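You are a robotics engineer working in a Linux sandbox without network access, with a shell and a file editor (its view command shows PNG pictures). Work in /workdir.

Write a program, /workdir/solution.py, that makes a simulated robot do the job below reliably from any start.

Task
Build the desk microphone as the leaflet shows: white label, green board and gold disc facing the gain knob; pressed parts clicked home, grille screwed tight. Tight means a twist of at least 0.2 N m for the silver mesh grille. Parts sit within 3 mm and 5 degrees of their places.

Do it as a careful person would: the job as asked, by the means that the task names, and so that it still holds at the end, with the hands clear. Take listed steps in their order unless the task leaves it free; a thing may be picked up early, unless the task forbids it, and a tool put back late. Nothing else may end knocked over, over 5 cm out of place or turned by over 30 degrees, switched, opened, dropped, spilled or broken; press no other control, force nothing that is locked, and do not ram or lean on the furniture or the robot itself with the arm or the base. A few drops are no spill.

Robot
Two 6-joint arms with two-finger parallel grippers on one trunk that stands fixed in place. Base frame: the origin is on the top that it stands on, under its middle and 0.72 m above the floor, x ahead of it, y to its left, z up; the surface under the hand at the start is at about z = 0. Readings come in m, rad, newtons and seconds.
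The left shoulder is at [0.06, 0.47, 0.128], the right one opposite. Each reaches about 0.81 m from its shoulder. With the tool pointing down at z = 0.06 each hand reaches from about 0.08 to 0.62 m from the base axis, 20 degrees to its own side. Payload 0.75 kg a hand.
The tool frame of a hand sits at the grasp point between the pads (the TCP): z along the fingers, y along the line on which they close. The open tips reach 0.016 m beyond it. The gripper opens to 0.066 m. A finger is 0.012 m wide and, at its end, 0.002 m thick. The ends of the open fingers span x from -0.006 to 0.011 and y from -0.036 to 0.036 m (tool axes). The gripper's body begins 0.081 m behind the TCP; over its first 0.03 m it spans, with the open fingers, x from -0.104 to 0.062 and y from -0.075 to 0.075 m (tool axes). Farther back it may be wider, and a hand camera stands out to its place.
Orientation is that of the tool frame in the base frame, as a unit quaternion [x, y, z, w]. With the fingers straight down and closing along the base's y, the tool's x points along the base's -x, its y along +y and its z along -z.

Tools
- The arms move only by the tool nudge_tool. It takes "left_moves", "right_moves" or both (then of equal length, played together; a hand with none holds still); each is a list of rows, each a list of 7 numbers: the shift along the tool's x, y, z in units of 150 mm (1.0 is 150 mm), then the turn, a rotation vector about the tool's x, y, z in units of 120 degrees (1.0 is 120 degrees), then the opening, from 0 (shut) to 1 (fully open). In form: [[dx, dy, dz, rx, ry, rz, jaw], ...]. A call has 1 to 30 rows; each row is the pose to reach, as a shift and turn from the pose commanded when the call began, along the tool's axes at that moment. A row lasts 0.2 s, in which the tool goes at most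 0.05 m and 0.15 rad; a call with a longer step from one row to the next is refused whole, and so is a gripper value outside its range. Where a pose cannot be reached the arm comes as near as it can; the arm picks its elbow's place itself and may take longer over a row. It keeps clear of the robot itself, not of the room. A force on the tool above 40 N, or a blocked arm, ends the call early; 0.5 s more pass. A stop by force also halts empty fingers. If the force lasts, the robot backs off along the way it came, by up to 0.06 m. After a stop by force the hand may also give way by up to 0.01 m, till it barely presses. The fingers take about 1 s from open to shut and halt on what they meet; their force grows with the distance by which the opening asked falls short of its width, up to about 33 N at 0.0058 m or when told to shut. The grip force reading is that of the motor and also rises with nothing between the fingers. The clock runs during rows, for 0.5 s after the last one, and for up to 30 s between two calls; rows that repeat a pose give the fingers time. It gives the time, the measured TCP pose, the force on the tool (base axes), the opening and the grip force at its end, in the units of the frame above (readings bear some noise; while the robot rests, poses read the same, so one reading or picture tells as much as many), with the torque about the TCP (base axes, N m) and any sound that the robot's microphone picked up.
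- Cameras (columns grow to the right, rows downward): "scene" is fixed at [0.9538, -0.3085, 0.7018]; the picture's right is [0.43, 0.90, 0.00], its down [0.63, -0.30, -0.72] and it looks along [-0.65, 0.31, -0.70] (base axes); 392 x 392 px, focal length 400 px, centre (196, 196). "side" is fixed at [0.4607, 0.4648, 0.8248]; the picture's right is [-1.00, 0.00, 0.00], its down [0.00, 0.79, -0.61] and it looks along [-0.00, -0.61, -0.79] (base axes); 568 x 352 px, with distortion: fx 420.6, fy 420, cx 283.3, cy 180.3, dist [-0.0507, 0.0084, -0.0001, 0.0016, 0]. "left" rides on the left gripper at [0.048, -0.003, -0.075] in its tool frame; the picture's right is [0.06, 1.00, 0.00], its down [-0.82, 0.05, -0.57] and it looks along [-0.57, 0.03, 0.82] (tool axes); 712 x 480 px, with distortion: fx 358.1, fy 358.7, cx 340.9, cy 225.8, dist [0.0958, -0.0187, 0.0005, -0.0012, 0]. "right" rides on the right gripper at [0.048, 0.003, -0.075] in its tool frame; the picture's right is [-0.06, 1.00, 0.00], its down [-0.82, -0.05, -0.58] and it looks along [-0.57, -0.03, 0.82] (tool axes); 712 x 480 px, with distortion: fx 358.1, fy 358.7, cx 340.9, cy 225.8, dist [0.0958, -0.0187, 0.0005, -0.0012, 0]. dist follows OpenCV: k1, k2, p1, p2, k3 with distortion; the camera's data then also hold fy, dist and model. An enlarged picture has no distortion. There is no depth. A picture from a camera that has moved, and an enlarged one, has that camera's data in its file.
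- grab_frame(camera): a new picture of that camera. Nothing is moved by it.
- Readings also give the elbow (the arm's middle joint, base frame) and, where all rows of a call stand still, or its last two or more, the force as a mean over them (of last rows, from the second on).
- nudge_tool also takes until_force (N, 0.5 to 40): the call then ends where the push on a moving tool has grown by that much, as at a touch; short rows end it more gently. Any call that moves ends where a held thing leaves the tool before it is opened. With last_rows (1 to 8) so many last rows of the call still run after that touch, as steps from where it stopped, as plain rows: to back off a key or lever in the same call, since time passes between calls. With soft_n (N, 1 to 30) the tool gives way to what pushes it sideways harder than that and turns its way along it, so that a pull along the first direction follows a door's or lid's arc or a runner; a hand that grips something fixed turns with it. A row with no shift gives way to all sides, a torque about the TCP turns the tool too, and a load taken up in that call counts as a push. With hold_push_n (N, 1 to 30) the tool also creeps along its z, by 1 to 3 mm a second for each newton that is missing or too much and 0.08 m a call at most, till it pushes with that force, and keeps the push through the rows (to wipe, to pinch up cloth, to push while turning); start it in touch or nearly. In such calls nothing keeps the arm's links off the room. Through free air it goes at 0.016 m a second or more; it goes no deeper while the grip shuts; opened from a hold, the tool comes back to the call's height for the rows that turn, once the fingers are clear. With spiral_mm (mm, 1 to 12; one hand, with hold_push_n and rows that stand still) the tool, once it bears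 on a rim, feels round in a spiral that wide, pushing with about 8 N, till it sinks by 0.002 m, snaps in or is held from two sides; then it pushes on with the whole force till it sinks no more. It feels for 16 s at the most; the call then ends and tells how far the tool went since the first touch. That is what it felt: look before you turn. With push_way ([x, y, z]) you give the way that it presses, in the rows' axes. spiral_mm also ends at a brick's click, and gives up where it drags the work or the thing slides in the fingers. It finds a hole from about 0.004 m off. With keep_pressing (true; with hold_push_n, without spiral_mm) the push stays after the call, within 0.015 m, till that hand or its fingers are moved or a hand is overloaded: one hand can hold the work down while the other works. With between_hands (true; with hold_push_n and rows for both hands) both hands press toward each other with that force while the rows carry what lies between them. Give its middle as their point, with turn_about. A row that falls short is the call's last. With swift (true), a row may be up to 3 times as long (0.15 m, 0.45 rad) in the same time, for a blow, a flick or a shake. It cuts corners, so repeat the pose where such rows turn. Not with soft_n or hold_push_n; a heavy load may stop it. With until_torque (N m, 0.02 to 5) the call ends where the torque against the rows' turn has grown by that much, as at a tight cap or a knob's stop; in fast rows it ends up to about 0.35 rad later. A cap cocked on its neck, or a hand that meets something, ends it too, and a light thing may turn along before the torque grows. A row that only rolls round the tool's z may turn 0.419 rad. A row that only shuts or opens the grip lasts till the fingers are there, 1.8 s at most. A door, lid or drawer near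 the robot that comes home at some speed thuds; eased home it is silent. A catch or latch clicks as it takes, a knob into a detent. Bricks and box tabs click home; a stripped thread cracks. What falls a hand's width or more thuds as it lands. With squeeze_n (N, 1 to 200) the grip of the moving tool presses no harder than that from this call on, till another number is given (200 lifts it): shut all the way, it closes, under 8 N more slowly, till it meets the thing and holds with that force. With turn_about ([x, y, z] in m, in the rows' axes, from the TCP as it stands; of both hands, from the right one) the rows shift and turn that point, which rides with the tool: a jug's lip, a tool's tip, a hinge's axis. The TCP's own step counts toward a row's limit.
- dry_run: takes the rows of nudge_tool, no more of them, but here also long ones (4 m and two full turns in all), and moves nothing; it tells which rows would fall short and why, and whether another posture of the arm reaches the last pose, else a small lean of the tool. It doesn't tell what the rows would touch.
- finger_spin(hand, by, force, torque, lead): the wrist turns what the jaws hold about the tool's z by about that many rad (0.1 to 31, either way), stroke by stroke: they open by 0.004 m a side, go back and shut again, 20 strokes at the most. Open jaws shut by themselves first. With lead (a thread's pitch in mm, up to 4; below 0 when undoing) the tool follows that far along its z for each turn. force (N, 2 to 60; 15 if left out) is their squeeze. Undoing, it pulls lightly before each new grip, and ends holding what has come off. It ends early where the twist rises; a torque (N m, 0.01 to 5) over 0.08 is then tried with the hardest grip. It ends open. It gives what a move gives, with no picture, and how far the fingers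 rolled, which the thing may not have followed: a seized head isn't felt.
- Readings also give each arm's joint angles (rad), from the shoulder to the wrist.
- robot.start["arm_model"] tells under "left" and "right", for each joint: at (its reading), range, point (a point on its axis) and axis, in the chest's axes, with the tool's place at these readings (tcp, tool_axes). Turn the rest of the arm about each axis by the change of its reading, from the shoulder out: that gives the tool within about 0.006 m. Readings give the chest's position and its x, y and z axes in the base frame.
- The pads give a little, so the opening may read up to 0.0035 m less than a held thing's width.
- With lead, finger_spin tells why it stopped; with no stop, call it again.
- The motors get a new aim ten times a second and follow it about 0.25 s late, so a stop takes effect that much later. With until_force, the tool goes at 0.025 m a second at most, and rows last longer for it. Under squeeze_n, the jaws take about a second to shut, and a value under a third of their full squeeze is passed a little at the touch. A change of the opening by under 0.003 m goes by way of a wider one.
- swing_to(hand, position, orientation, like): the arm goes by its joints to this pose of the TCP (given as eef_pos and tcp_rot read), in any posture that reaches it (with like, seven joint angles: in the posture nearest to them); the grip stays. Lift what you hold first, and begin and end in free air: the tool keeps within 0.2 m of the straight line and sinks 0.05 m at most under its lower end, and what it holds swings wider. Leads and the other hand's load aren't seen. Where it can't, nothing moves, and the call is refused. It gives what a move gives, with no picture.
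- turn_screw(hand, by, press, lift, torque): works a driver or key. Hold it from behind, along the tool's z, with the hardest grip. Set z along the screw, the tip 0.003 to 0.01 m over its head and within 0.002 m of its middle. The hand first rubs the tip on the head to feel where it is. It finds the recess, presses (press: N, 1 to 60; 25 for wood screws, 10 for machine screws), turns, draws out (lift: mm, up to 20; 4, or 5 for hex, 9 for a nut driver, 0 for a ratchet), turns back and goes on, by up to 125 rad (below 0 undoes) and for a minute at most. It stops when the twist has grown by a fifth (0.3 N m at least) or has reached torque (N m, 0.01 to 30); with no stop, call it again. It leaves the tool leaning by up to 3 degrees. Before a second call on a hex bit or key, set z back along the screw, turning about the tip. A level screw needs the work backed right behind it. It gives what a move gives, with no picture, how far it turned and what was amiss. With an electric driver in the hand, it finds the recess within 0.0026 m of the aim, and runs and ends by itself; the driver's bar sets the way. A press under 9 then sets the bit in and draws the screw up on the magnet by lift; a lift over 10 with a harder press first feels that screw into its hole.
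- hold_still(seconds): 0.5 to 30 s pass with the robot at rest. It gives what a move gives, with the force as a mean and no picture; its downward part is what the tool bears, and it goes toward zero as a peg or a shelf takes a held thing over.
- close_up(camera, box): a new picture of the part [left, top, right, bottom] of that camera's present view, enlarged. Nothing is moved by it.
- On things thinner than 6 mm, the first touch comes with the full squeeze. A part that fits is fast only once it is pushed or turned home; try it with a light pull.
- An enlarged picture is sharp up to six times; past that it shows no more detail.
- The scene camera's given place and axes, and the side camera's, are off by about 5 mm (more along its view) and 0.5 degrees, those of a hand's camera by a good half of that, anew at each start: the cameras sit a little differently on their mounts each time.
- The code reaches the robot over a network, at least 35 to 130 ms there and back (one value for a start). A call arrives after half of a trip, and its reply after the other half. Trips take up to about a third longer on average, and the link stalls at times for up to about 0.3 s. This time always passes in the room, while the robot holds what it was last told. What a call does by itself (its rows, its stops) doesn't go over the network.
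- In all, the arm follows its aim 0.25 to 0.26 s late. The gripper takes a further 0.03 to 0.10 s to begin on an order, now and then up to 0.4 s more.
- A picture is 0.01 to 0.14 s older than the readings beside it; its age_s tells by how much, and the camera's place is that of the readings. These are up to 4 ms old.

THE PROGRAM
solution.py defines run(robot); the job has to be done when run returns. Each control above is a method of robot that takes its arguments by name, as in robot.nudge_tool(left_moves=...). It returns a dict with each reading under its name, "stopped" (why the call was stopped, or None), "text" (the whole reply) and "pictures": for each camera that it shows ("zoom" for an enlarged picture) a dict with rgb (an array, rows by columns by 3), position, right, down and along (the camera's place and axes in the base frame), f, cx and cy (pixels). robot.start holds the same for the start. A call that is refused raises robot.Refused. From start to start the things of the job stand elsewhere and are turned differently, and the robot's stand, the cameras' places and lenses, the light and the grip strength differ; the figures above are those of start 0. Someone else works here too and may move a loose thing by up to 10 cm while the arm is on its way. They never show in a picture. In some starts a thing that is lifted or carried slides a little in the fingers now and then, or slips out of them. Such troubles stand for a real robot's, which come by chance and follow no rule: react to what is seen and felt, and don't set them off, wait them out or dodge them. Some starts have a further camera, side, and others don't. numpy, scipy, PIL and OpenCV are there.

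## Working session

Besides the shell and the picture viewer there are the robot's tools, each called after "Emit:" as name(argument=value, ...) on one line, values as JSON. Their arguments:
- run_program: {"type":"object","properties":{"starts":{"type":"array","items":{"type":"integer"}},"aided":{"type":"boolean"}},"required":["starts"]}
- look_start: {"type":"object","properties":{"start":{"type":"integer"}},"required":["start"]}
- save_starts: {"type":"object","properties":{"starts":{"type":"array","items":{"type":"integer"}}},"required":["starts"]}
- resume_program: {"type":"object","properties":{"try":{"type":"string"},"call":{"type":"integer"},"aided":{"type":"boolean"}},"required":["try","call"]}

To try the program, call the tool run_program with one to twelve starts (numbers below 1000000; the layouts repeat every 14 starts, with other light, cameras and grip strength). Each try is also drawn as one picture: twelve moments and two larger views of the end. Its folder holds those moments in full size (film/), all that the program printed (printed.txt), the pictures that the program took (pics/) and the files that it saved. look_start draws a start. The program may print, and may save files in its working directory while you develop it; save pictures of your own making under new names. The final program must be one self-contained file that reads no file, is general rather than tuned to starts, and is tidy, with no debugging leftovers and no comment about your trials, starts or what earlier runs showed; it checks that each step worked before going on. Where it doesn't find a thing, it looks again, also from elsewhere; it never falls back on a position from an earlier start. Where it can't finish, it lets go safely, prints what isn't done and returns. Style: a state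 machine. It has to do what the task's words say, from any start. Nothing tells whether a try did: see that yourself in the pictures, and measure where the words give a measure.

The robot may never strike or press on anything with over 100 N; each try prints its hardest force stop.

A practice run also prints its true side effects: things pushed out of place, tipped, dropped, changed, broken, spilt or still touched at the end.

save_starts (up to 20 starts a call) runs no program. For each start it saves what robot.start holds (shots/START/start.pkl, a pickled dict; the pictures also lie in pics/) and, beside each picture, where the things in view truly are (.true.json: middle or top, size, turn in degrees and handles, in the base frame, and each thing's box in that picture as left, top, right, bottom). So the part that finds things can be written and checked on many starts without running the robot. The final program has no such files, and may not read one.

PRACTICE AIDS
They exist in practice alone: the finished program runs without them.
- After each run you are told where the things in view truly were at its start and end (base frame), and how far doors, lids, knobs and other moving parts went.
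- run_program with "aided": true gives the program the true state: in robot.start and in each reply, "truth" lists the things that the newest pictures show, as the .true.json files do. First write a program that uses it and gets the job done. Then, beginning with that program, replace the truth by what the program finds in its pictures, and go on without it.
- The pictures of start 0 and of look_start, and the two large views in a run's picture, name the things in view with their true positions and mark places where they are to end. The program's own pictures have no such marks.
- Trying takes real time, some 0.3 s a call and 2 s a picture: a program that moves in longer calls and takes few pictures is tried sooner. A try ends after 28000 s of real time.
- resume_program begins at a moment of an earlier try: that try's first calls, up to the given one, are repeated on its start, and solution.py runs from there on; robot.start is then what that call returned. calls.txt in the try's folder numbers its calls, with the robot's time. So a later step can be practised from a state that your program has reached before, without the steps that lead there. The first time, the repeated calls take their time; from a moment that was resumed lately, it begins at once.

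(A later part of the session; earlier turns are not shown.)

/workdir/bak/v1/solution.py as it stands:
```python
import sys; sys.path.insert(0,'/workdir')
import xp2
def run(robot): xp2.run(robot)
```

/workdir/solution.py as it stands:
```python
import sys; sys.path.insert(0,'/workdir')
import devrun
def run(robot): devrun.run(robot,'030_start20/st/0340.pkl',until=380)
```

```bash
cd /workdir && printf "import sys; sys.path.insert(0,'/workdir')\nimport devrun\ndef run(robot): devrun.run(robot)\n" > stub.py && cp stub.py solution.py && cat arm.py
```

```text
from search import *


# ---------------------------------------------------------------- the arms

OPEN_WIDTH = 0.066
ROW_SHIFT, ROW_TURN = 0.15, 120 * DEG
JOINT_STIFFNESS = np.array([80, 280, 260, 60, 115, 25])
FRICTION_READING = np.array([1.7, 2.8, 2.4, 0.8, 1.3, 0.35]) / DEG
WAIST, SHOULDER, ELBOW, TWIST, BEND, ROLL = range(6)
WRIST = np.array([0, 0, -0.2])
PAD = np.array([5.3, 0, 12]) * MM
FIRST_ERROR = np.diag(np.r_[np.array([1, 1, 1, 2.5, 2.5, 2.5]) * DEG, np.array([7, 7, 1]) * MM] ** 2)


class Setback(Exception):
    """A step has not worked. It may name the state that makes up for it."""

    def __init__(self, trouble, remedy=None):
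        super().__init__(trouble)
        self.remedy = remedy


def finger(side, grow):
    tip = [(x, y, 16 + grow) for x in (0.3 - grow, 10.3 + grow) for y in (-0.2 - grow, 1.5 + grow)]
    root = [(-26.5 - grow, 7.3 - grow, -58), (-26.5, 20, -58), (24.7 + grow, 7.3 - grow, -58), (24.7 + grow, 35 + 4 * grow, -58)]
    return Block("black", [(x, side * y, z) for x, y, z in tip + root])


FINGERS = {grow: [finger(side, grow) for side in (-1, 1)] for grow in (0, 0.6)}


def fingers(width, grow=0.6):
    """The two fingers in the tool's frame, a little enlarged unless told otherwise."""
    return [(solid, pose((0, side * width / 2, 0))) for side, solid in zip((-1, 1), FINGERS[grow])]


def hand_points(width):
    """Points on the outside of the hand and on its camera's line of sight, in the tool's frame."""
    ends = [corners([piece]) for piece in fingers(width, 0)]
    along = [end[:4] + share * (end[4:] - end[:4]) for end in ends for share in np.linspace(0, 1, 6)]
    body = [(x, y, z) for x in np.linspace(-104, 62, 7) for y in np.linspace(-75, 75, 6) for z in (-81, -111)]
    camera = [(66, y, -62) for y in (-22, 0, 22)] + [(39, 0, -57), (31, 0, -40), (22, 0, -23)]
    wrist = [(x, y, z) for x in (-40, 40) for y in (-40, 40) for z in (-155, -200)]
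    return np.concatenate([*along, np.array(body + camera + wrist) * MM])


def hand_frame(heading, tilt):
    """Fingers that lean from straight down by `tilt` toward `heading`, with the camera on the low side."""
    ahead = np.array([np.cos(heading), np.sin(heading), 0])
    z, x = ahead * np.sin(tilt) - UP * np.cos(tilt), -ahead * np.cos(tilt) - UP * np.sin(tilt)
    return np.c_[x, np.cross(z, x), z]


def camera_pose(data):
    u, _, v = np.linalg.svd(np.c_[data["right"], data["down"], data["along"]])
    return pose(data["position"], u @ v)


def spun(T, angle):
    return T @ upright((0, 0, 0), angle)


def backed(T, distance):
    return T @ pose((0, 0, -distance))


def raised(T, height):
    return pose(T[:3, 3] + UP * height, T[:3, :3])


def line(A, B, shift, angle):
    """Evenly spaced poses from A (left out) to B."""
    step = step_between(A, B)
    count = int(max(np.linalg.norm(step[:3]) / shift, np.linalg.norm(step[3:]) / angle)) + 1
    return [nudged(A, step * (i + 1) / count) for i in range(count)]


class Arm:
    """One arm. Its poses are true ones: the readings, corrected by the joint offsets that its camera reveals."""

    def __init__(self, rig, side):
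        self.rig, self.side = rig, side
        start = rig.robot.start
        model, chest = start["arm_model"][side], np.array(start["chest position"])
        self.used = [i for i, (low, high) in enumerate(model["range"]) if high > low]
        self.home, self.limits, axes, points = (np.array(model[key])[self.used] for key in ("at", "range", "axis", "point"))
        self.axes, self.points = unit(axes), points + chest
        self.crosses = np.array([np.cross(np.eye(3), axis) for axis in self.axes])
        u, _, v = np.linalg.svd(np.array(model["tool_axes"]).T)
        self.home_tool = pose(model["tcp"] + chest, u @ v)
        self.shoulder = self.points[SHOULDER]
        self.links = np.linalg.norm(np.diff([self.shoulder, self.points[ELBOW], carry(self.home_tool, WRIST)], axis=0), axis=1)
        self.error, self.error_cov, self.oriented = np.zeros(9), FIRST_ERROR, False
        self.slack, self.jaw = np.zeros(6), 1.0
        self.q = self.joints_of(start)
        self.read(start)
        self.read_mount = inverse(self.forward(self.q)[0]) @ camera_pose(start["pictures"][side])
        self.mount = self.read_mount

    def forward(self, q):
        """The tool's pose, its rates of change with the joints, and the joints' places."""
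        R, p, axes, points = np.eye(3), np.zeros(3), np.empty((6, 3)), np.empty((6, 3))
        for j, (angle, K) in enumerate(zip(q - self.home, self.crosses)):
            axes[j], points[j] = R @ self.axes[j], R @ self.points[j] + p
            R = R @ (np.eye(3) + np.sin(angle) * K + (1 - np.cos(angle)) * K @ K)
            p = points[j] - R @ self.points[j]
        T = pose(p, R) @ self.home_tool
        return T, np.r_[np.cross(axes, T[:3, 3] - points).T, axes.T], points

    def inverse(self, T, q):
        for _ in range(30):
            now, J, _ = self.forward(q)
            miss = step_between(now, T)
            if abs(miss).max() < 1e-6:
                break
            step = np.linalg.solve(J.T @ J + 1e-6 * np.eye(6), J.T @ miss)
            q = q + step * min(1, 0.4 / abs(step).max())
        return q

    def bearings(self, wrist):
        """The waist's, shoulder's and elbow's angles that put the wrist there, each from a zero of its own."""
        span, (upper, fore) = wrist - self.shoulder, self.links
        length = np.linalg.norm(span)
        lift, bend = np.arccos(np.clip([(upper ** 2 + length ** 2 - fore ** 2) / (2 * upper * length),
                                        (upper ** 2 + fore ** 2 - length ** 2) / (2 * upper * fore)], -1, 1))
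        return np.array([heading_of(span) * self.axes[WAIST, 2], -np.arcsin(span[2] / length) - lift, -bend])

    def posture(self, T):
        """The joints for a pose with the elbow up and the wrist bent down, and the wrist's distance from the shoulder."""
        T, q = pose(-self.error[6:]) @ T, np.zeros(6)
        q[:3] = self.home[:3] + wrap(self.bearings(carry(T, WRIST)) - self.bearings(carry(self.home_tool, WRIST)))
        straight, J, _ = self.forward(q)
        R, axes = straight[:3, :3].T @ T[:3, :3], straight[:3, :3].T @ J[3:, 3:]
        way = np.sign(axes[1, 1])
        q[TWIST] = np.arctan2(way * R[1, 2], way * R[0, 2]) * np.sign(axes[2, 0])
        q[BEND] = np.arccos(np.clip(R[2, 2], -1, 1))
        q[ROLL] = np.arctan2(way * R[2, 1], -way * R[2, 0]) * np.sign(axes[2, 2])
        return q - self.error[:6], np.linalg.norm(carry(T, WRIST) - self.shoulder)

    def joints_of(self, reply):
        """The joint readings, made finer by the tool's reading."""
        T = pose(reply[self.side + "_eef_pos"], Rotation.from_quat(reply[self.side + "_tcp_rot"]).as_matrix())
        q = np.array(reply[self.side + "_joint angles"])[self.used]
        now, J, _ = self.forward(q)
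        weighted = J.T / np.repeat([0.04 * MM, 0.1 * DEG], 3) ** 2
        return q + np.linalg.solve(weighted @ J + np.eye(6) / (0.05 * DEG) ** 2, weighted @ step_between(now, T))

    def read(self, reply):
        self.note_joints(self.joints_of(reply))
        self.width, self.moment = reply[self.side + "_grip_width"], np.array(reply[self.side + "_moment"])
        self.force = np.array(reply.get(self.side + "_mean force", reply[self.side + "_ft_force"]))

    def feel_slack(self):
        """In free air the force reading is the joints' friction, which tells how far each aim leads."""
        T, J, points = self.forward(self.q)
        torques = -np.cross(J[3:].T, carry(T, WRIST) - points) @ self.force - J[3:].T @ self.moment
        self.slack = self.slack + np.array([0.5, 0.7, 0.8, 0.7, 0.9, 0.6]) * (torques / FRICTION_READING - self.slack)

    def note_joints(self, q):
        self.slack, self.q = self.slack - (q - self.q), q

    @property
    def tool(self):
        return pose(self.error[6:]) @ self.forward(self.q + self.error[:6])[0]

    @property
    def camera(self):
        return self.tool @ self.mount

    def joints_for(self, T, near):
        return self.inverse(pose(-self.error[6:]) @ T, near + self.error[:6]) - self.error[:6]

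    def error_rates(self, point):
        """How a thing seen at this point seems to move with the arm's error."""
        T, J, _ = self.forward(self.q + self.error[:6])
        J[:3] += np.cross(J[3:].T, point - T[:3, 3]).T
        return np.c_[J, np.eye(6, 3)]

    def sight_doubt(self, point):
        """How far a thing at this point may seem off in this arm's camera."""
        H = self.error_rates(point)
        return H @ self.error_cov @ H.T + doubt(1.5 * MM, 0.7 * DEG, point - self.tool[:3, 3])

    def learn(self, seen, known, sigmas):
        """Corrects the arm's error from a thing's seen pose and its known one; returns the seen pose, corrected."""
        in_hand = inverse(self.tool) @ seen
        H, miss = self.error_rates(seen[:3, 3]), step_between(seen, known)
        noise = doubt(1.2 * MM, 0.6 * DEG) + np.diag(np.square(sigmas))
        gain = self.error_cov @ H.T @ np.linalg.inv(H @ self.error_cov @ H.T + noise)
        self.error = self.error + gain @ miss
        self.error_cov = self.error_cov - gain @ H @ self.error_cov + np.diag(np.r_[np.full(6, 0.1 * DEG), np.full(3, 0.2 * MM)] ** 2)
        return self.tool @ in_hand

    def tool_at(self, q):
        return pose(self.error[6:]) @ self.forward(q + self.error[:6])[0]

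    def skeleton(self, q):
        """The places of the shoulder, the elbow, the wrist and the TCP."""
        T, _, points = self.forward(q + self.error[:6])
        return np.array([self.shoulder, points[ELBOW], carry(T, WRIST), T[:3, 3]]) + self.error[6:]

    def body(self):
        """Generous solids around the arm and its hand."""
        body, joints = placed([box("black", (-110, 80), (-85, 85), (-200, -50))], self.tool), self.skeleton(self.q)
        for a, b in zip(joints, joints[1:]):
            z = unit(b - a)
            x = unit(np.cross(z, np.eye(3)[abs(z).argmin()]))
            body.append((rod("black", 65, -40, np.linalg.norm(b - a) / MM + 20), pose(a, np.c_[x, np.cross(z, x), z])))
        return body

    def calibrate(self):
        """Finds how the camera sits on the hand, from its view of the empty fingers."""
        tips = [(x, y, z) for x in (0, 0.01) for y in (-0.045, 0.045) for z in (0.016, -0.01)]
        picture = self.rig.look(self.side, carry(self.tool, tips), 0.005)
        picture.screen = []
        fit = locate(picture, fingers(self.width, 0), self.tool, doubt(3 * MM, 0.3 * DEG, self.tool[:3, 3] - picture.eye))
        if fit.support > 0.35:
            self.mount = inverse(fit.T) @ picture.camera
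        return fit.support > 0.35

    def play(self, q, way):
        """By how much each joint's aim must lead before its friction lets it move that way."""
        reach = np.hypot(*(self.forward(q)[0][:2, 3] - self.shoulder[:2]))
        forth = np.array([0.18, 0.9 * reach, 0.42, 0.1, 0.18, 0.14])
        back = np.where(np.arange(6) == SHOULDER, 1.6 * reach, forth)
        return np.where(way > 0, forth, back) * np.sign(way) * DEG

    def send(self, aims, **options):
        """Plays joint aims as rows, which count from the present aim. Tells whether they ran without a stop."""
        poses = [self.forward(self.q + self.slack)[0]]
        for q in aims:
            poses += line(poses[-1], self.forward(q)[0], 0.048, 0.145)
        rows_per_call = min(30, int(2.6 / max(np.linalg.norm(step_between(A, B)[3:]) + 1e-3 for A, B in zip(poses, poses[1:]))))
        for first in range(0, len(poses) - 1, rows_per_call):
            rows = [inverse(poses[first]) @ T for T in poses[first + 1:first + 1 + rows_per_call]]
            rows = [np.r_[T[:3, 3] / ROW_SHIFT, turn_vector(T[:3, :3]) / ROW_TURN, self.jaw].tolist() for T in rows]
            if self.rig.call("nudge_tool", **{self.side + "_moves": rows}, **options)["stopped"]:
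                self.slack = np.zeros(6)
                return False
        self.slack = aims[-1] - self.q
        return True

    def ramp(self, aim, rows, **options):
        start = self.q + self.slack
        return self.send([start + (aim - start) * (i + 1) / rows for i in range(rows)], **options)

    def leading(self, path):
        """Aims for the joint poses, with each joint's aim leading by its play."""
        rest, way, aims = self.q, np.zeros(6), []
        for q in path:
            due = abs(q - rest) > 0.04 * DEG
            way, rest = np.where(due, q - rest, way), np.where(due, q, rest)
            aims.append(q + self.play(q, way))
        return aims

    def track(self, path):
        """Moves through the joint poses in free air, and centres the aims at the end."""
        aims = self.leading(path)
        if not self.send(aims + [aims[-1]] * 2 + [path[-1]]):
            raise Setback(f"the {self.side} arm was stopped on its way")
        self.slack = np.clip(self.slack, -0.3 * DEG, 0.3 * DEG)
        self.feel_slack()

    def swing(self, start, end, shift=0.035):
        """Joint poses in even steps from start (left out) to end."""
        samples = [self.forward(start + (end - start) * k / 4)[0] for k in range(5)]
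        steps = np.array([step_between(A, B) for A, B in zip(samples, samples[1:])])
        count = int(4 * max(np.linalg.norm(steps[:, :3], axis=1).max() / shift, np.linalg.norm(steps[:, 3:], axis=1).max() / 0.1)) + 1
        return [start + (end - start) * (k + 1) / count for k in range(count)]

    def move(self, *poses, pace=12 * MM):
        """Takes the tool along straight lines through the poses."""
        path = [self.q]
        for A, B in zip([self.tool, *poses], poses):
            for T in line(A, B, pace, 0.1):
                path.append(self.joints_for(T, path[-1]))
        if abs(np.diff(path, axis=0)).max() > 0.5:
            raise Setback(f"the {self.side} arm is at the end of its reach")
        self.track(path[1:])

    def step(self, change, rows=2):
        """Moves some joints a little, and eases the aims of the others."""
        lead = 0.85 * self.play(self.q, change)
        kept = np.sign(change) * np.clip(self.slack * np.sign(change), abs(lead), 2.5 * abs(lead))
        start = self.q + np.where(change == 0, 0.4 * self.slack, kept)
        self.send([start + change * (i + 1) / rows for i in range(rows)])
        self.feel_slack()

    def lowered(self, q, point, height):
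        """The joints with the shoulder alone turned until this point of the tool is at the given height."""
        q = q.copy()
        for _ in range(3):
            at = carry(self.tool_at(q), point)
            q[SHOULDER] += (at[2] - height) / np.hypot(*(at - self.shoulder)[:2])
        return q

    def above(self, goal, point, height):
        """The pose from which the shoulder alone lowers that point of the tool by `height` into the goal."""
        return self.tool_at(self.lowered(self.joints_for(goal, self.q), point, carry(goal, point)[2] + height))

    def miss_below(self, goal, point):
        """How the tool would miss its goal, at this point of it, if the shoulder alone lowered it there."""
        target = carry(goal, point)
        q = self.lowered(self.q, point, target[2])
        T, J, _ = self.forward(q + self.error[:6])
        J[:3] += np.cross(J[3:].T, T[:3, :3] @ point).T
        return step_between(self.tool_at(q) @ pose(point), goal @ pose(point)), J

    def aimed(self, goal, point, within):
        miss = self.miss_below(goal, point)[0]
        return np.linalg.norm(miss[:2]) < within and np.linalg.norm(miss[3:5]) < 2.2 * DEG and abs(miss[5]) < 1.2 * DEG

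    def trim(self, goal, point, within, rounds=4):
        """Brings the tool onto the shoulder's arc through the goal, by the wrist as far as that serves."""
        weights = 1 / np.array([0.1 * MM, 0.1 * MM, 0.1 * MM, 1 * DEG, 1 * DEG, 0.7 * DEG])
        for _ in range(rounds):
            if self.aimed(goal, point, within):
                break
            miss, J = self.miss_below(goal, point)
            free = abs(np.linalg.solve(J, miss)) > np.array([0.25, 0, 0.7, 0, 0, 0.4]) * DEG
            change = np.zeros(6)
            change[free] = np.linalg.lstsq(J[:, free] * weights[:, None], miss * weights, rcond=None)[0]
            rise = J[2] @ change - J[2, SHOULDER] * change[SHOULDER]
            change[SHOULDER] *= rise < -2 * MM
            self.step(np.where(abs(change) > 0.02 * DEG, change, 0))

    def lower(self, point, height, pace=2 * MM):
        """Lowers that point of the tool to the height by the shoulder alone."""
        change = self.lowered(self.q, point, height) - self.q
        self.step(change, int(np.clip(abs(carry(self.tool, point)[2] - height) / pace + 1, 1, 25)))

    def yielding(self, q, force, point):
        """By how much the aims must lead for this point of the tool to push with that force."""
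        T, J, _ = self.forward(q + self.error[:6])
        return J.T @ np.r_[force, np.cross(T[:3, :3] @ point, force)] / JOINT_STIFFNESS

    def push(self, q, force, point, rows=5, **options):
        """Aims for the joint pose, pressing straight down with that point of the tool."""
        return self.ramp(q + self.yielding(q, -UP * force, point), rows, **options)

    def set_jaw(self, width):
        self.jaw = min(width / OPEN_WIDTH, 1.0)
        self.send([self.q + self.slack] * 3)


class Crank:
    """A hand that swings about an upright axis, `half` either way from the grip, to screw what it holds."""

    def __init__(self, arm, axis, grip, half):
        self.arm, self.axis, self.grip, self.half = arm, axis, grip, half
        self.offset = arm.q - arm.posture(axis @ grip)[0]

    @property
    def angle(self):
        return yaw_of(inverse(self.axis) @ self.arm.tool @ inverse(self.grip))

    @property
    def twist(self):
        return -self.arm.moment @ self.arm.tool[:3, 2]

    def path(self, start, end, step):
        angles = np.linspace(start, end, int(abs(end - start) / step) + 2)[1:]
        return [self.arm.posture(spun(self.axis, angle) @ self.grip)[0] + self.offset for angle in angles]

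    def turn(self, start, end, step=4.1 * DEG, **options):
        """Swings between the angles while pressing down lightly. Tells whether that ran without a stop."""
        path = self.path(start, end, step)
        moving = np.ptp(self.path(-self.half, self.half, 0.3), axis=0) > 1 * DEG
        aims = np.where(moving, self.arm.leading(path), path)
        return self.arm.send([aim + self.arm.yielding(aim, -5 * UP, np.zeros(3)) for aim in aims], **options)

    def unwind(self, angle):
        """Opens the fingers and swings them to that angle."""
        self.arm.ramp(self.arm.q, 2)
        self.arm.set_jaw(OPEN_WIDTH)
        self.arm.track(self.path(self.angle, angle, 0.13))


class Rig:
    """The robot: its two arms and its cameras."""

    def __init__(self, robot):
        self.robot = robot
        self.lenses, self.clicked = robot.start["pictures"], False
        self.arms = {side: Arm(self, side) for side in ("left", "right")}

    def call(self, name, **arguments):
        reply = getattr(self.robot, name)(**arguments)
        self.clicked |= bool(re.search(r"heard:.*(snap|click)", reply["text"]))
        if "left_eef_pos" in reply:
            for arm in self.arms.values():
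                arm.read(reply)
        return reply

    def box_around(self, camera, points, margin):
        """The part of the camera's view that shows the points, in its own pixels."""
        lens, arm = self.lenses[camera], self.arms.get(camera)
        size = np.array(lens["rgb"].shape[1::-1])
        if points is None:
            return [0, 0, *size.tolist()]
        local = carry(inverse(arm.camera if arm else camera_pose(lens)), points)
        flat = np.clip(local[:, :2] / np.maximum(local[:, 2:], 0.01), -1.2, 1.2)
        k1, k2 = lens.get("dist", (0, 0))[:2]
        r2 = (flat ** 2).sum(1, keepdims=True)
        pixels = flat * (1 + k1 * r2 + k2 * r2 ** 2) * lens["f"] + (lens["cx"], lens["cy"])
        pad = margin * lens["f"] / max(np.median(local[:, 2]), 0.03)
        low, high = np.clip(pixels.min(0) - pad, 0, size), np.clip(pixels.max(0) + pad, 0, size)
        half = np.clip(((high - low) / size).max(), 1 / 6, 1) * size / 2
        middle = np.clip((low + high) / 2, half, size - half)
        return np.r_[middle - half, middle + half].round().astype(int).tolist()

    def look(self, camera, points=None, margin=0.01):
        """A new picture of that camera, enlarged on the points."""
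        data = self.call("close_up", camera=camera, box=self.box_around(camera, points, margin))["pictures"]["zoom"]
        T, arm = camera_pose(data), self.arms.get(camera)
        if arm:
            arm.note_joints(arm.inverse(T @ inverse(arm.read_mount), arm.q))
            T, screen = arm.camera, shifted(fingers(arm.width), arm.tool)
        else:
            screen = [piece for arm in self.arms.values() for piece in arm.body()]
        return Picture(np.ascontiguousarray(data["rgb"]), T, data["f"], (data["cx"] - 0.5, data["cy"] - 0.5), screen)
```

```bash
cd /workdir && cat bench.py parts.py
```

```text
from arm import *


# ---------------------------------------------------------------- the bench

class Handling(NamedTuple):
    """How a part is held and put in, in mm and degrees."""
    height: float  # of the pads above its foot
    tilts: tuple  # of the hand, so that its camera sees the part's foot
    gates: tuple  # heights above its seat at which its foot has to pass a rim
    aside: float  # how far beside the assembly it is held so as not to hide it
    clicks: bool = False
    thread: float = 0  # height above its seat at which it begins to be screwed
    spacing: float = 10  # between the headings from which it can be gripped


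STEPS = {
    "knob": Handling(7.5, (20, 28, 36), (6.7,), 0, clicks=True),
    "mount": Handling(21, (20, 30), (10,), 60, clicks=True),
    "chassis": Handling(83, (12, 18), (11.8,), 70, clicks=True),
    "tube": Handling(15, (32, 40), (68, 5), 65),
    "ring": Handling(7.5, (22, 30), (18,), 0),
    "capsule": Handling(23, (15, 25, 35), (8,), 0, clicks=True, spacing=90),
    "grille": Handling(15, (32, 40), (48, 7.7), 65, thread=3.3),
    "foam": Handling(15, (32, 40), (46.5,), 70),
}
FULL_REACH = 0.597
VIEW_BACK = 0.09
LEEWAY = 0.022


def grip_pose(height, tilt, heading=0.0):
    """The tool's pose, in a part's frame, with the pads on its axis at that height."""
    R = hand_frame(heading, tilt)
    return pose(UP * height - R @ PAD, R)


def span(name, grip):
    """The part's width between the pads."""
    ways = grip[:3, 1] * np.c_[[-1, 1]]
    return sum(0.1 - min(cast(KIT[name].body, carry(grip, PAD) - 0.1 * way, way[None])[0][0], 0.1) for way in ways)


def opening(name, grip):
    return min(span(name, grip) + 22 * MM, OPEN_WIDTH)


def viewpoint(T):
    """The pose from which the camera takes in a part gripped at T, and what is under it."""
    return T @ pose((0.035, 0, -VIEW_BACK))


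def overlooks(goal, step):
    """Where a part can wait, above and short of its goal, while the camera takes in the assembly."""
    ahead = level(heading_of(-goal[:3, 0]))
    offset = UP * (step.gates[0] * MM + LEEWAY) - 0.04 * ahead
    return [pose(goal[:3, 3] + offset + aside * MM * np.cross(UP, ahead), goal[:3, :3]) for aside in {step.aside, -step.aside}]


class Room:
    """The free room. Things count as upright cylinders, save those around `axis`, and the leaflet as a wedge beside the board."""

    def __init__(self, bench, axis=None):
        self.board = bench.board
        posts = [(0, 0, 0.06, 9), (0, 0, 9, 0.29 if bench.board is None else BOARD_TOP)]
        for name, T in bench.places.items():
            for piece in shifted(bench.body(name), T):
                points = corners([piece])
                middle = (points.min(0) + points.max(0))[:2] / 2
                posts.append((*middle, np.linalg.norm(points[:, :2] - middle, axis=1).max(), points[:, 2].max()))
        self.posts = np.array([post for post in posts if axis is None or np.hypot(*(axis[:2] - post[:2])) > post[2]])

    def clearance(self, points):
        beside = np.hypot(points[:, :1] - self.posts[:, 0], points[:, 1:2] - self.posts[:, 1]) - self.posts[:, 2]
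        return np.maximum(beside, points[:, 2:] - self.posts[:, 3]).min()

    def leaflet_clearance(self, points):
        if self.board is None:
            return np.inf
        x, y, z = abs(carry(inverse(self.board), points)).T
        return np.max([x - 0.34, y - 0.39, z - 0.26, 0.88 * (0.16 - y) + 0.47 * z], axis=0).min()

    def link_clearance(self, arm, q):
        shoulder, elbow, wrist, _ = arm.skeleton(q)
        return self.leaflet_clearance(np.r_[np.linspace(shoulder, elbow, 24), np.linspace(elbow, wrist, 12) - UP * 0.04])

    def strain(self, arm, poses, points):
        """How awkward the worst of these poses is for the arm; infinite if it can't take one."""
        worst = 0.0
        for T in poses:
            q, reach = arm.posture(T)
            if reach > FULL_REACH or q[BEND] < 15 * DEG or abs(q[TWIST]) > 125 * DEG or (abs(q - arm.limits.mean(1)) > np.ptp(arm.limits, axis=1) / 2 - 0.1).any():
                return np.inf
            hand = carry(T, points)
            room = self.clearance(hand)
            if room < 2 * MM:
                return np.inf
            excess = np.array([(reach - 0.53) / 0.03, abs(q[TWIST]) / (70 * DEG), (40 * DEG - q[BEND]) / (10 * DEG),
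                               (0.025 - room) / 0.007, (0.015 - min(self.leaflet_clearance(hand), self.link_clearance(arm, q))) / 0.012])
            worst = max(worst, (np.maximum(excess, 0) ** 2).sum())
        return worst


class Bench:
    """What is known of the things on the table, how to find them, and how the arms get about among them."""

    def __init__(self, rig):
        self.rig, self.board, self.woods = rig, None, {}
        self.places, self.seats, self.front = {}, {"stand": np.eye(4)}, None

    def body(self, name, without=None):
        """A thing's solids. The stand counts with all that is built on it, the knob last to mark its front."""
        if name != "stand":
            return KIT[name].body
        built = [each for each in self.seats if each != without]
        return [piece for each in built[2:] + built[:2] for piece in shifted(KIT[each].body, self.seats[each])]

    def floor(self, points):
        """The height of the board or the table under each point."""
        return np.where((abs(carry(inverse(self.board), points))[..., :2] < BOARD_HALF).all(-1), BOARD_TOP, 0)

    def settle(self, name, T):
        """Notes that a thing stands upright at T."""
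        self.places[name] = upright([*T[:2, 3], self.floor(T[:3, 3])], yaw_of(T))
        if name == "stand":
            self.front = yaw_of(T)

    def travel(self, arm, T, load=()):
        """Swings the arm to the pose, lifted by its shoulder as far as the things on the table need."""
        room, points = Room(self), np.array([*hand_points(max(arm.width, arm.jaw * OPEN_WIDTH)), *load])
        start, end = arm.q, arm.posture(T)[0]

        def merit(lift):
            path = np.linspace(start, end, 30) + lift
            hand = np.concatenate([carry(arm.tool_at(q), points) for q in path])
            links = min(room.link_clearance(arm, q) for q in path[2:-2:3])
            return min(room.clearance(hand), room.leaflet_clearance(hand) + 0.02, links + 0.055, 0.05) + 0.005 * lift[SHOULDER]

        lift = max((-np.eye(6)[SHOULDER] * angle * DEG for angle in range(0, 41, 4)), key=merit)
        stations = [start, start + lift, end + lift, end] if lift.any() else [start, end]
        arm.track([q for a, b in zip(stations, stations[1:]) for q in arm.swing(a, b)])

    def park(self, arm, load=(), heading=0.0, tilt=25 * DEG):
        T = pose(arm.shoulder * (1, 1, 0) + 0.3 * level(heading) + 0.36 * UP, hand_frame(heading, tilt))
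        if np.linalg.norm(arm.tool[:3, 3] - T[:3, 3]) > 0.05:
            self.travel(arm, T, load)

    def pick_strain(self, room, arm, name, grip):
        poses = [backed(self.places[name] @ grip, back) for back in (0, VIEW_BACK / 2, VIEW_BACK)]
        return room.strain(arm, poses + [raised(poses[0], 0.04)], hand_points(opening(name, grip)))

    def put_strain(self, room, arm, name, grip):
        """The strain of putting the part in, and the pose from which to sight the assembly before that."""
        goal, step = self.places["stand"] @ KIT[name].seat @ grip, STEPS[name]
        hand = hand_points(opening(name, grip))
        strain = room.strain(arm, [goal, raised(goal, step.gates[0] * MM + LEEWAY), viewpoint(goal)], hand)
        if np.isinf(strain):
            return strain, None
        laden = np.r_[hand, carry(inverse(grip), corners(KIT[name].body))]
        beside, T = min(((room.strain(arm, [T], laden), T) for T in overlooks(goal, step)), key=lambda option: option[0])
        return max(strain, beside), T

    def plan_grip(self, name, busy):
        """The arm and the grip (the tool's pose in the part's frame) that serve best both to pick the part and to put it in."""
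        step, seat, options = STEPS[name], self.places["stand"] @ KIT[name].seat, []
        here, there = Room(self, self.places[name][:3, 3]), Room(self, seat[:3, 3])
        for arm in self.rig.arms.values():
            for tilt in step.tilts:
                grips = [grip_pose(step.height * MM, tilt * DEG, heading * DEG) for heading in np.arange(0, 360, step.spacing)]
                puts = np.array([self.put_strain(there, arm, name, grip)[0] for grip in grips])
                picks = np.array([self.pick_strain(here, arm, name, grip) for grip in grips])
                total = picks + (puts if KIT[name].keyed else puts.min()) + 0.5 * (arm is not busy)
                options.append((total.min(), arm, grips[total.argmin()]))
        strain, arm, grip = min(options, key=lambda option: option[0])
        if np.isinf(strain):
            raise Setback(f"no arm has room to take the {KIT[name].title} to its seat")
        return arm, grip

    def plan_overlook(self, arm, name, held):
        """The best pose from which to bring the held part to its seat, or None."""
        seat = self.places["stand"] @ KIT[name].seat
        grips = [spun(np.eye(4), angle * DEG) @ inverse(held) for angle in range(0, 360, 360 if KIT[name].keyed else 10)]
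        room = Room(self, seat[:3, 3])
        strain, T = min((self.put_strain(room, arm, name, grip) for grip in grips), key=lambda option: option[0])
        return T if np.isfinite(strain) else None

    def plan_strokes(self, axis):
        """The arm, the grip on an upright axis and half the stroke for screwing. The hand leans only if it can't reach otherwise."""
        room, options = Room(self, axis[:3, 3]), []
        for arm in self.rig.arms.values():
            for tilt in range(0, 31, 5):
                grip = pose(UP * 0.032, hand_frame(heading_of(axis[:3, 3] - arm.shoulder) - yaw_of(axis), tilt * DEG))
                half = (50 if tilt else 120) * DEG
                poses = [spun(axis, angle) @ grip for angle in (-half - 15 * DEG, 0, half)]
                options.append((room.strain(arm, poses, hand_points(OPEN_WIDTH)) + (8 + tilt / 5 if tilt else 0), arm, grip, half))
        strain, *plan = min(options, key=lambda option: option[0])
        if np.isinf(strain):
            raise Setback("no arm reaches the top of the microphone")
        return plan

    def view(self, camera, points=None, margin=0.01):
        picture = self.rig.look(camera, points, margin)
        return picture, hue_maps(picture, self.woods[camera])

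    def take_stock(self, camera):
        """Finds the board if it isn't known yet, and its colour in this camera. Gives a wide picture, or None if that fails."""
        picture = self.rig.look(camera)
        if self.board is None:
            self.board = find_board(picture)
        wood = None if self.board is None else wood_colour(picture, self.board)
        if wood is not None:
            self.woods[camera] = wood
        return picture if camera in self.woods else None

    def scan(self, camera, wide, margin):
        """Enlarged pictures of the board and a margin around it, with the known things wiped from their colour maps."""
        middles = grid(*(np.linspace(0.085 - half - margin, half + margin - 0.085, int((half + margin) / 0.09) + 1) for half in BOARD_HALF))
        middles = carry(self.board, np.c_[middles, np.zeros(len(middles))])
        tile = np.array([(x, y, z) for x in (-0.085, 0.085) for y in (-0.085, 0.085) for z in (0, 0.08)]) @ self.board[:3, :3].T
        views = [self.view(camera, middle + tile, 0.02) for middle in middles[wide.holds(wide.project(middles), -30)]]
        for name, T in self.places.items():
            for view in views:
                blank(*view, shifted(self.body(name), T))
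        return views

    def identify(self, name, camera, views, margin):
        """Looks closely at the likeliest places of a thing, and notes the one that bears it out."""
        part, body, best = KIT[name], self.body(name), (0.19, None, None)
        places = on_board(self.board, margin, np.clip(min(part.radius, part.height) / 5, 2 * MM, 5 * MM))
        places[:, 2] = self.floor(places)
        rest = upright((0, 0, 0), yaw_of(self.board) if self.front is None else self.front)
        guesses, tried = sorted((guess for view in views for guess in likely_places(*view, body, rest, places)), key=lambda guess: -guess[0]), []
        for match, T in guesses:
            if len(tried) == 6 or (best[1] is not None and match < 0.7 * guesses[0][0]):
                break
            if all(np.linalg.norm(T[:3, 3] - other) > 0.015 for other in tried):
                tried.append(T[:3, 3])
                view = self.view(camera, corners(shifted(body, T)), 0.015)
                fit = locate(view[0], body, T, doubt([4 * MM, 4 * MM, 0.2 * MM], [0.1 * DEG, 0.1 * DEG, 2 * DEG]))
                best = max(best, (fit.support * colour_match(*view, body, fit.T), fit.T, view), key=lambda option: option[0])
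        _, T, view = best
        if T is not None:
            self.settle(name, facing(*view, body, T, 0 if self.front is None else 0.3) if part.keyed else T)
            for view in views:
                blank(*view, shifted(body, T))

    def outlooks(self, free_arms):
        """The cameras to search with: the fixed ones, then those of the hands from above the table."""
        yield from (camera for camera in ("scene", "side") if camera in self.rig.lenses)
        for arm in free_arms:
            for heading in (25, 60):
                self.park(arm, heading=-np.sign(arm.shoulder[1]) * heading * DEG, tilt=10 * DEG)
                yield arm.side
            self.park(arm)

    def find(self, names, free_arms):
        """Searches for those things, the bulkiest first, on the board and around it."""
        names = sorted(names, key=lambda name: -KIT[name].radius ** 2 * KIT[name].height)
        for camera in self.outlooks(free_arms):
            wide = self.take_stock(camera)
            for margin in (0.03, 0.15) if wide else ():
                views = self.scan(camera, wide, margin)
                for name in names:
                    if name not in self.places:
                        self.identify(name, camera, views, margin)
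                if all(name in self.places for name in names):
                    return
from vision import *


# ---------------------------------------------------------------- the kit

BOARD_TOP = 7 * MM
SHAFT = pose((0, -40 * MM, 0))
DISC = pose((0, 0, 24.7 * MM), turn((np.pi / 2, 0, 0)))


class Part:
    """A part of the kit, with its frame at the middle of its foot. A keyed part's last solid marks its front, toward -y."""

    def __init__(self, title, solids, seat, keyed=False):
        self.title, self.keyed = title, keyed
        self.body = placed(solids, np.eye(4))
        self.seat = pose(np.array(seat) * MM)
        points = corners(self.body)
        self.radius, self.height = np.hypot(points[:, 0], points[:, 1]).max(), points[:, 2].max()


KIT = {
    "stand": Part("desk stand", [
        Lathe("black", [(0, 0), (64.6, 0), (66, 1.4), (66, 10.7), (65.3, 11.8), (35, 17), (0, 17)], smooth=True),
        rod("black", 9, 17, 50.1), peg("silver", 4.95, 50.1, 60, 1.2), rod("black", 2.9, 17, 24.6, SHAFT),
        Lathe("silver", [(2.9, 24.7), (0, 24.7)], SHAFT)], (0, 0, 0), keyed=True),
    "knob": Part("gain knob", [
        Lathe("orange", [(0, 0), (8.8, 0), (8.8, 12.3), (8.1, 13.7), (0, 13.7)], smooth=True),
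        Lathe("silver", [(6.8, 14), (0, 14)])], (0, -40, 18)),
    "mount": Part("shock mount", [
        sleeve("black", 25.44, 29, 11.9, 31.8), rod("black", 15.65, 0, 19.6), peg("silver", 4.95, 19.6, 29.5, 1.1),
        Lathe("white", [(29.1, 15.5), (29.1, 27.6)], arc=30.5 * DEG)], (0, 0, 50), keyed=True),
    "chassis": Part("chassis", [
        rod("black", 23, 0, 22), Lathe("silver", [(20.2, 22), (20.2, 23), (18.55, 27), (0, 27)]),
        box("silver", (-17, 17), (-4, 4), (27, 78)), Lathe("silver", [(0, 78), (20.07, 78), (20.07, 86), (18.55, 90), (0, 90)]),
        peg("silver", 5, 90, 98, 1.3), box("green", (-14.2, 14.2), (-4.3, -3), (28, 77.5))], (0, 0, 70), keyed=True),
    "tube": Part("body tube", [sleeve("blue", 21.35, 23.05, 0, 50)], (0, 0, 92)),
    "ring": Part("trim ring", [sleeve("gold", 21.3, 24, 0, 10)], (0, 0, 142)),
    "capsule": Part("capsule", [
        box("white", (-8.9, 8.9), (-8.9, 8.9), (0, 9.9)),
        Lathe("black", [(0, -4.9), (14.4, -4.9), (14.9, -4.4), (14.9, 4.4), (14.4, 4.9), (0, 4.9)], DISC, smooth=True),
        Lathe("gold", [(13.6, 5.3), (0, 5.3)], DISC)], (0, 0, 160), keyed=True),
    "grille": Part("mesh grille", [
        Lathe("mesh", [(0, 0), (23.5, 0), (23.5, 49.9)]), Lathe("silver", [(23.5, 49.9), (21.15, 56.2), (0, 56.2)])], (0, 0, 152.3)),
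    "foam": Part("foam windscreen", [
        Lathe("red", [(0, 0), (28, 0), (29, 3), (29, 40), (27, 47), (21, 53), (11, 56), (0, 57)], smooth=True)], (0, 0, 162)),
}
```

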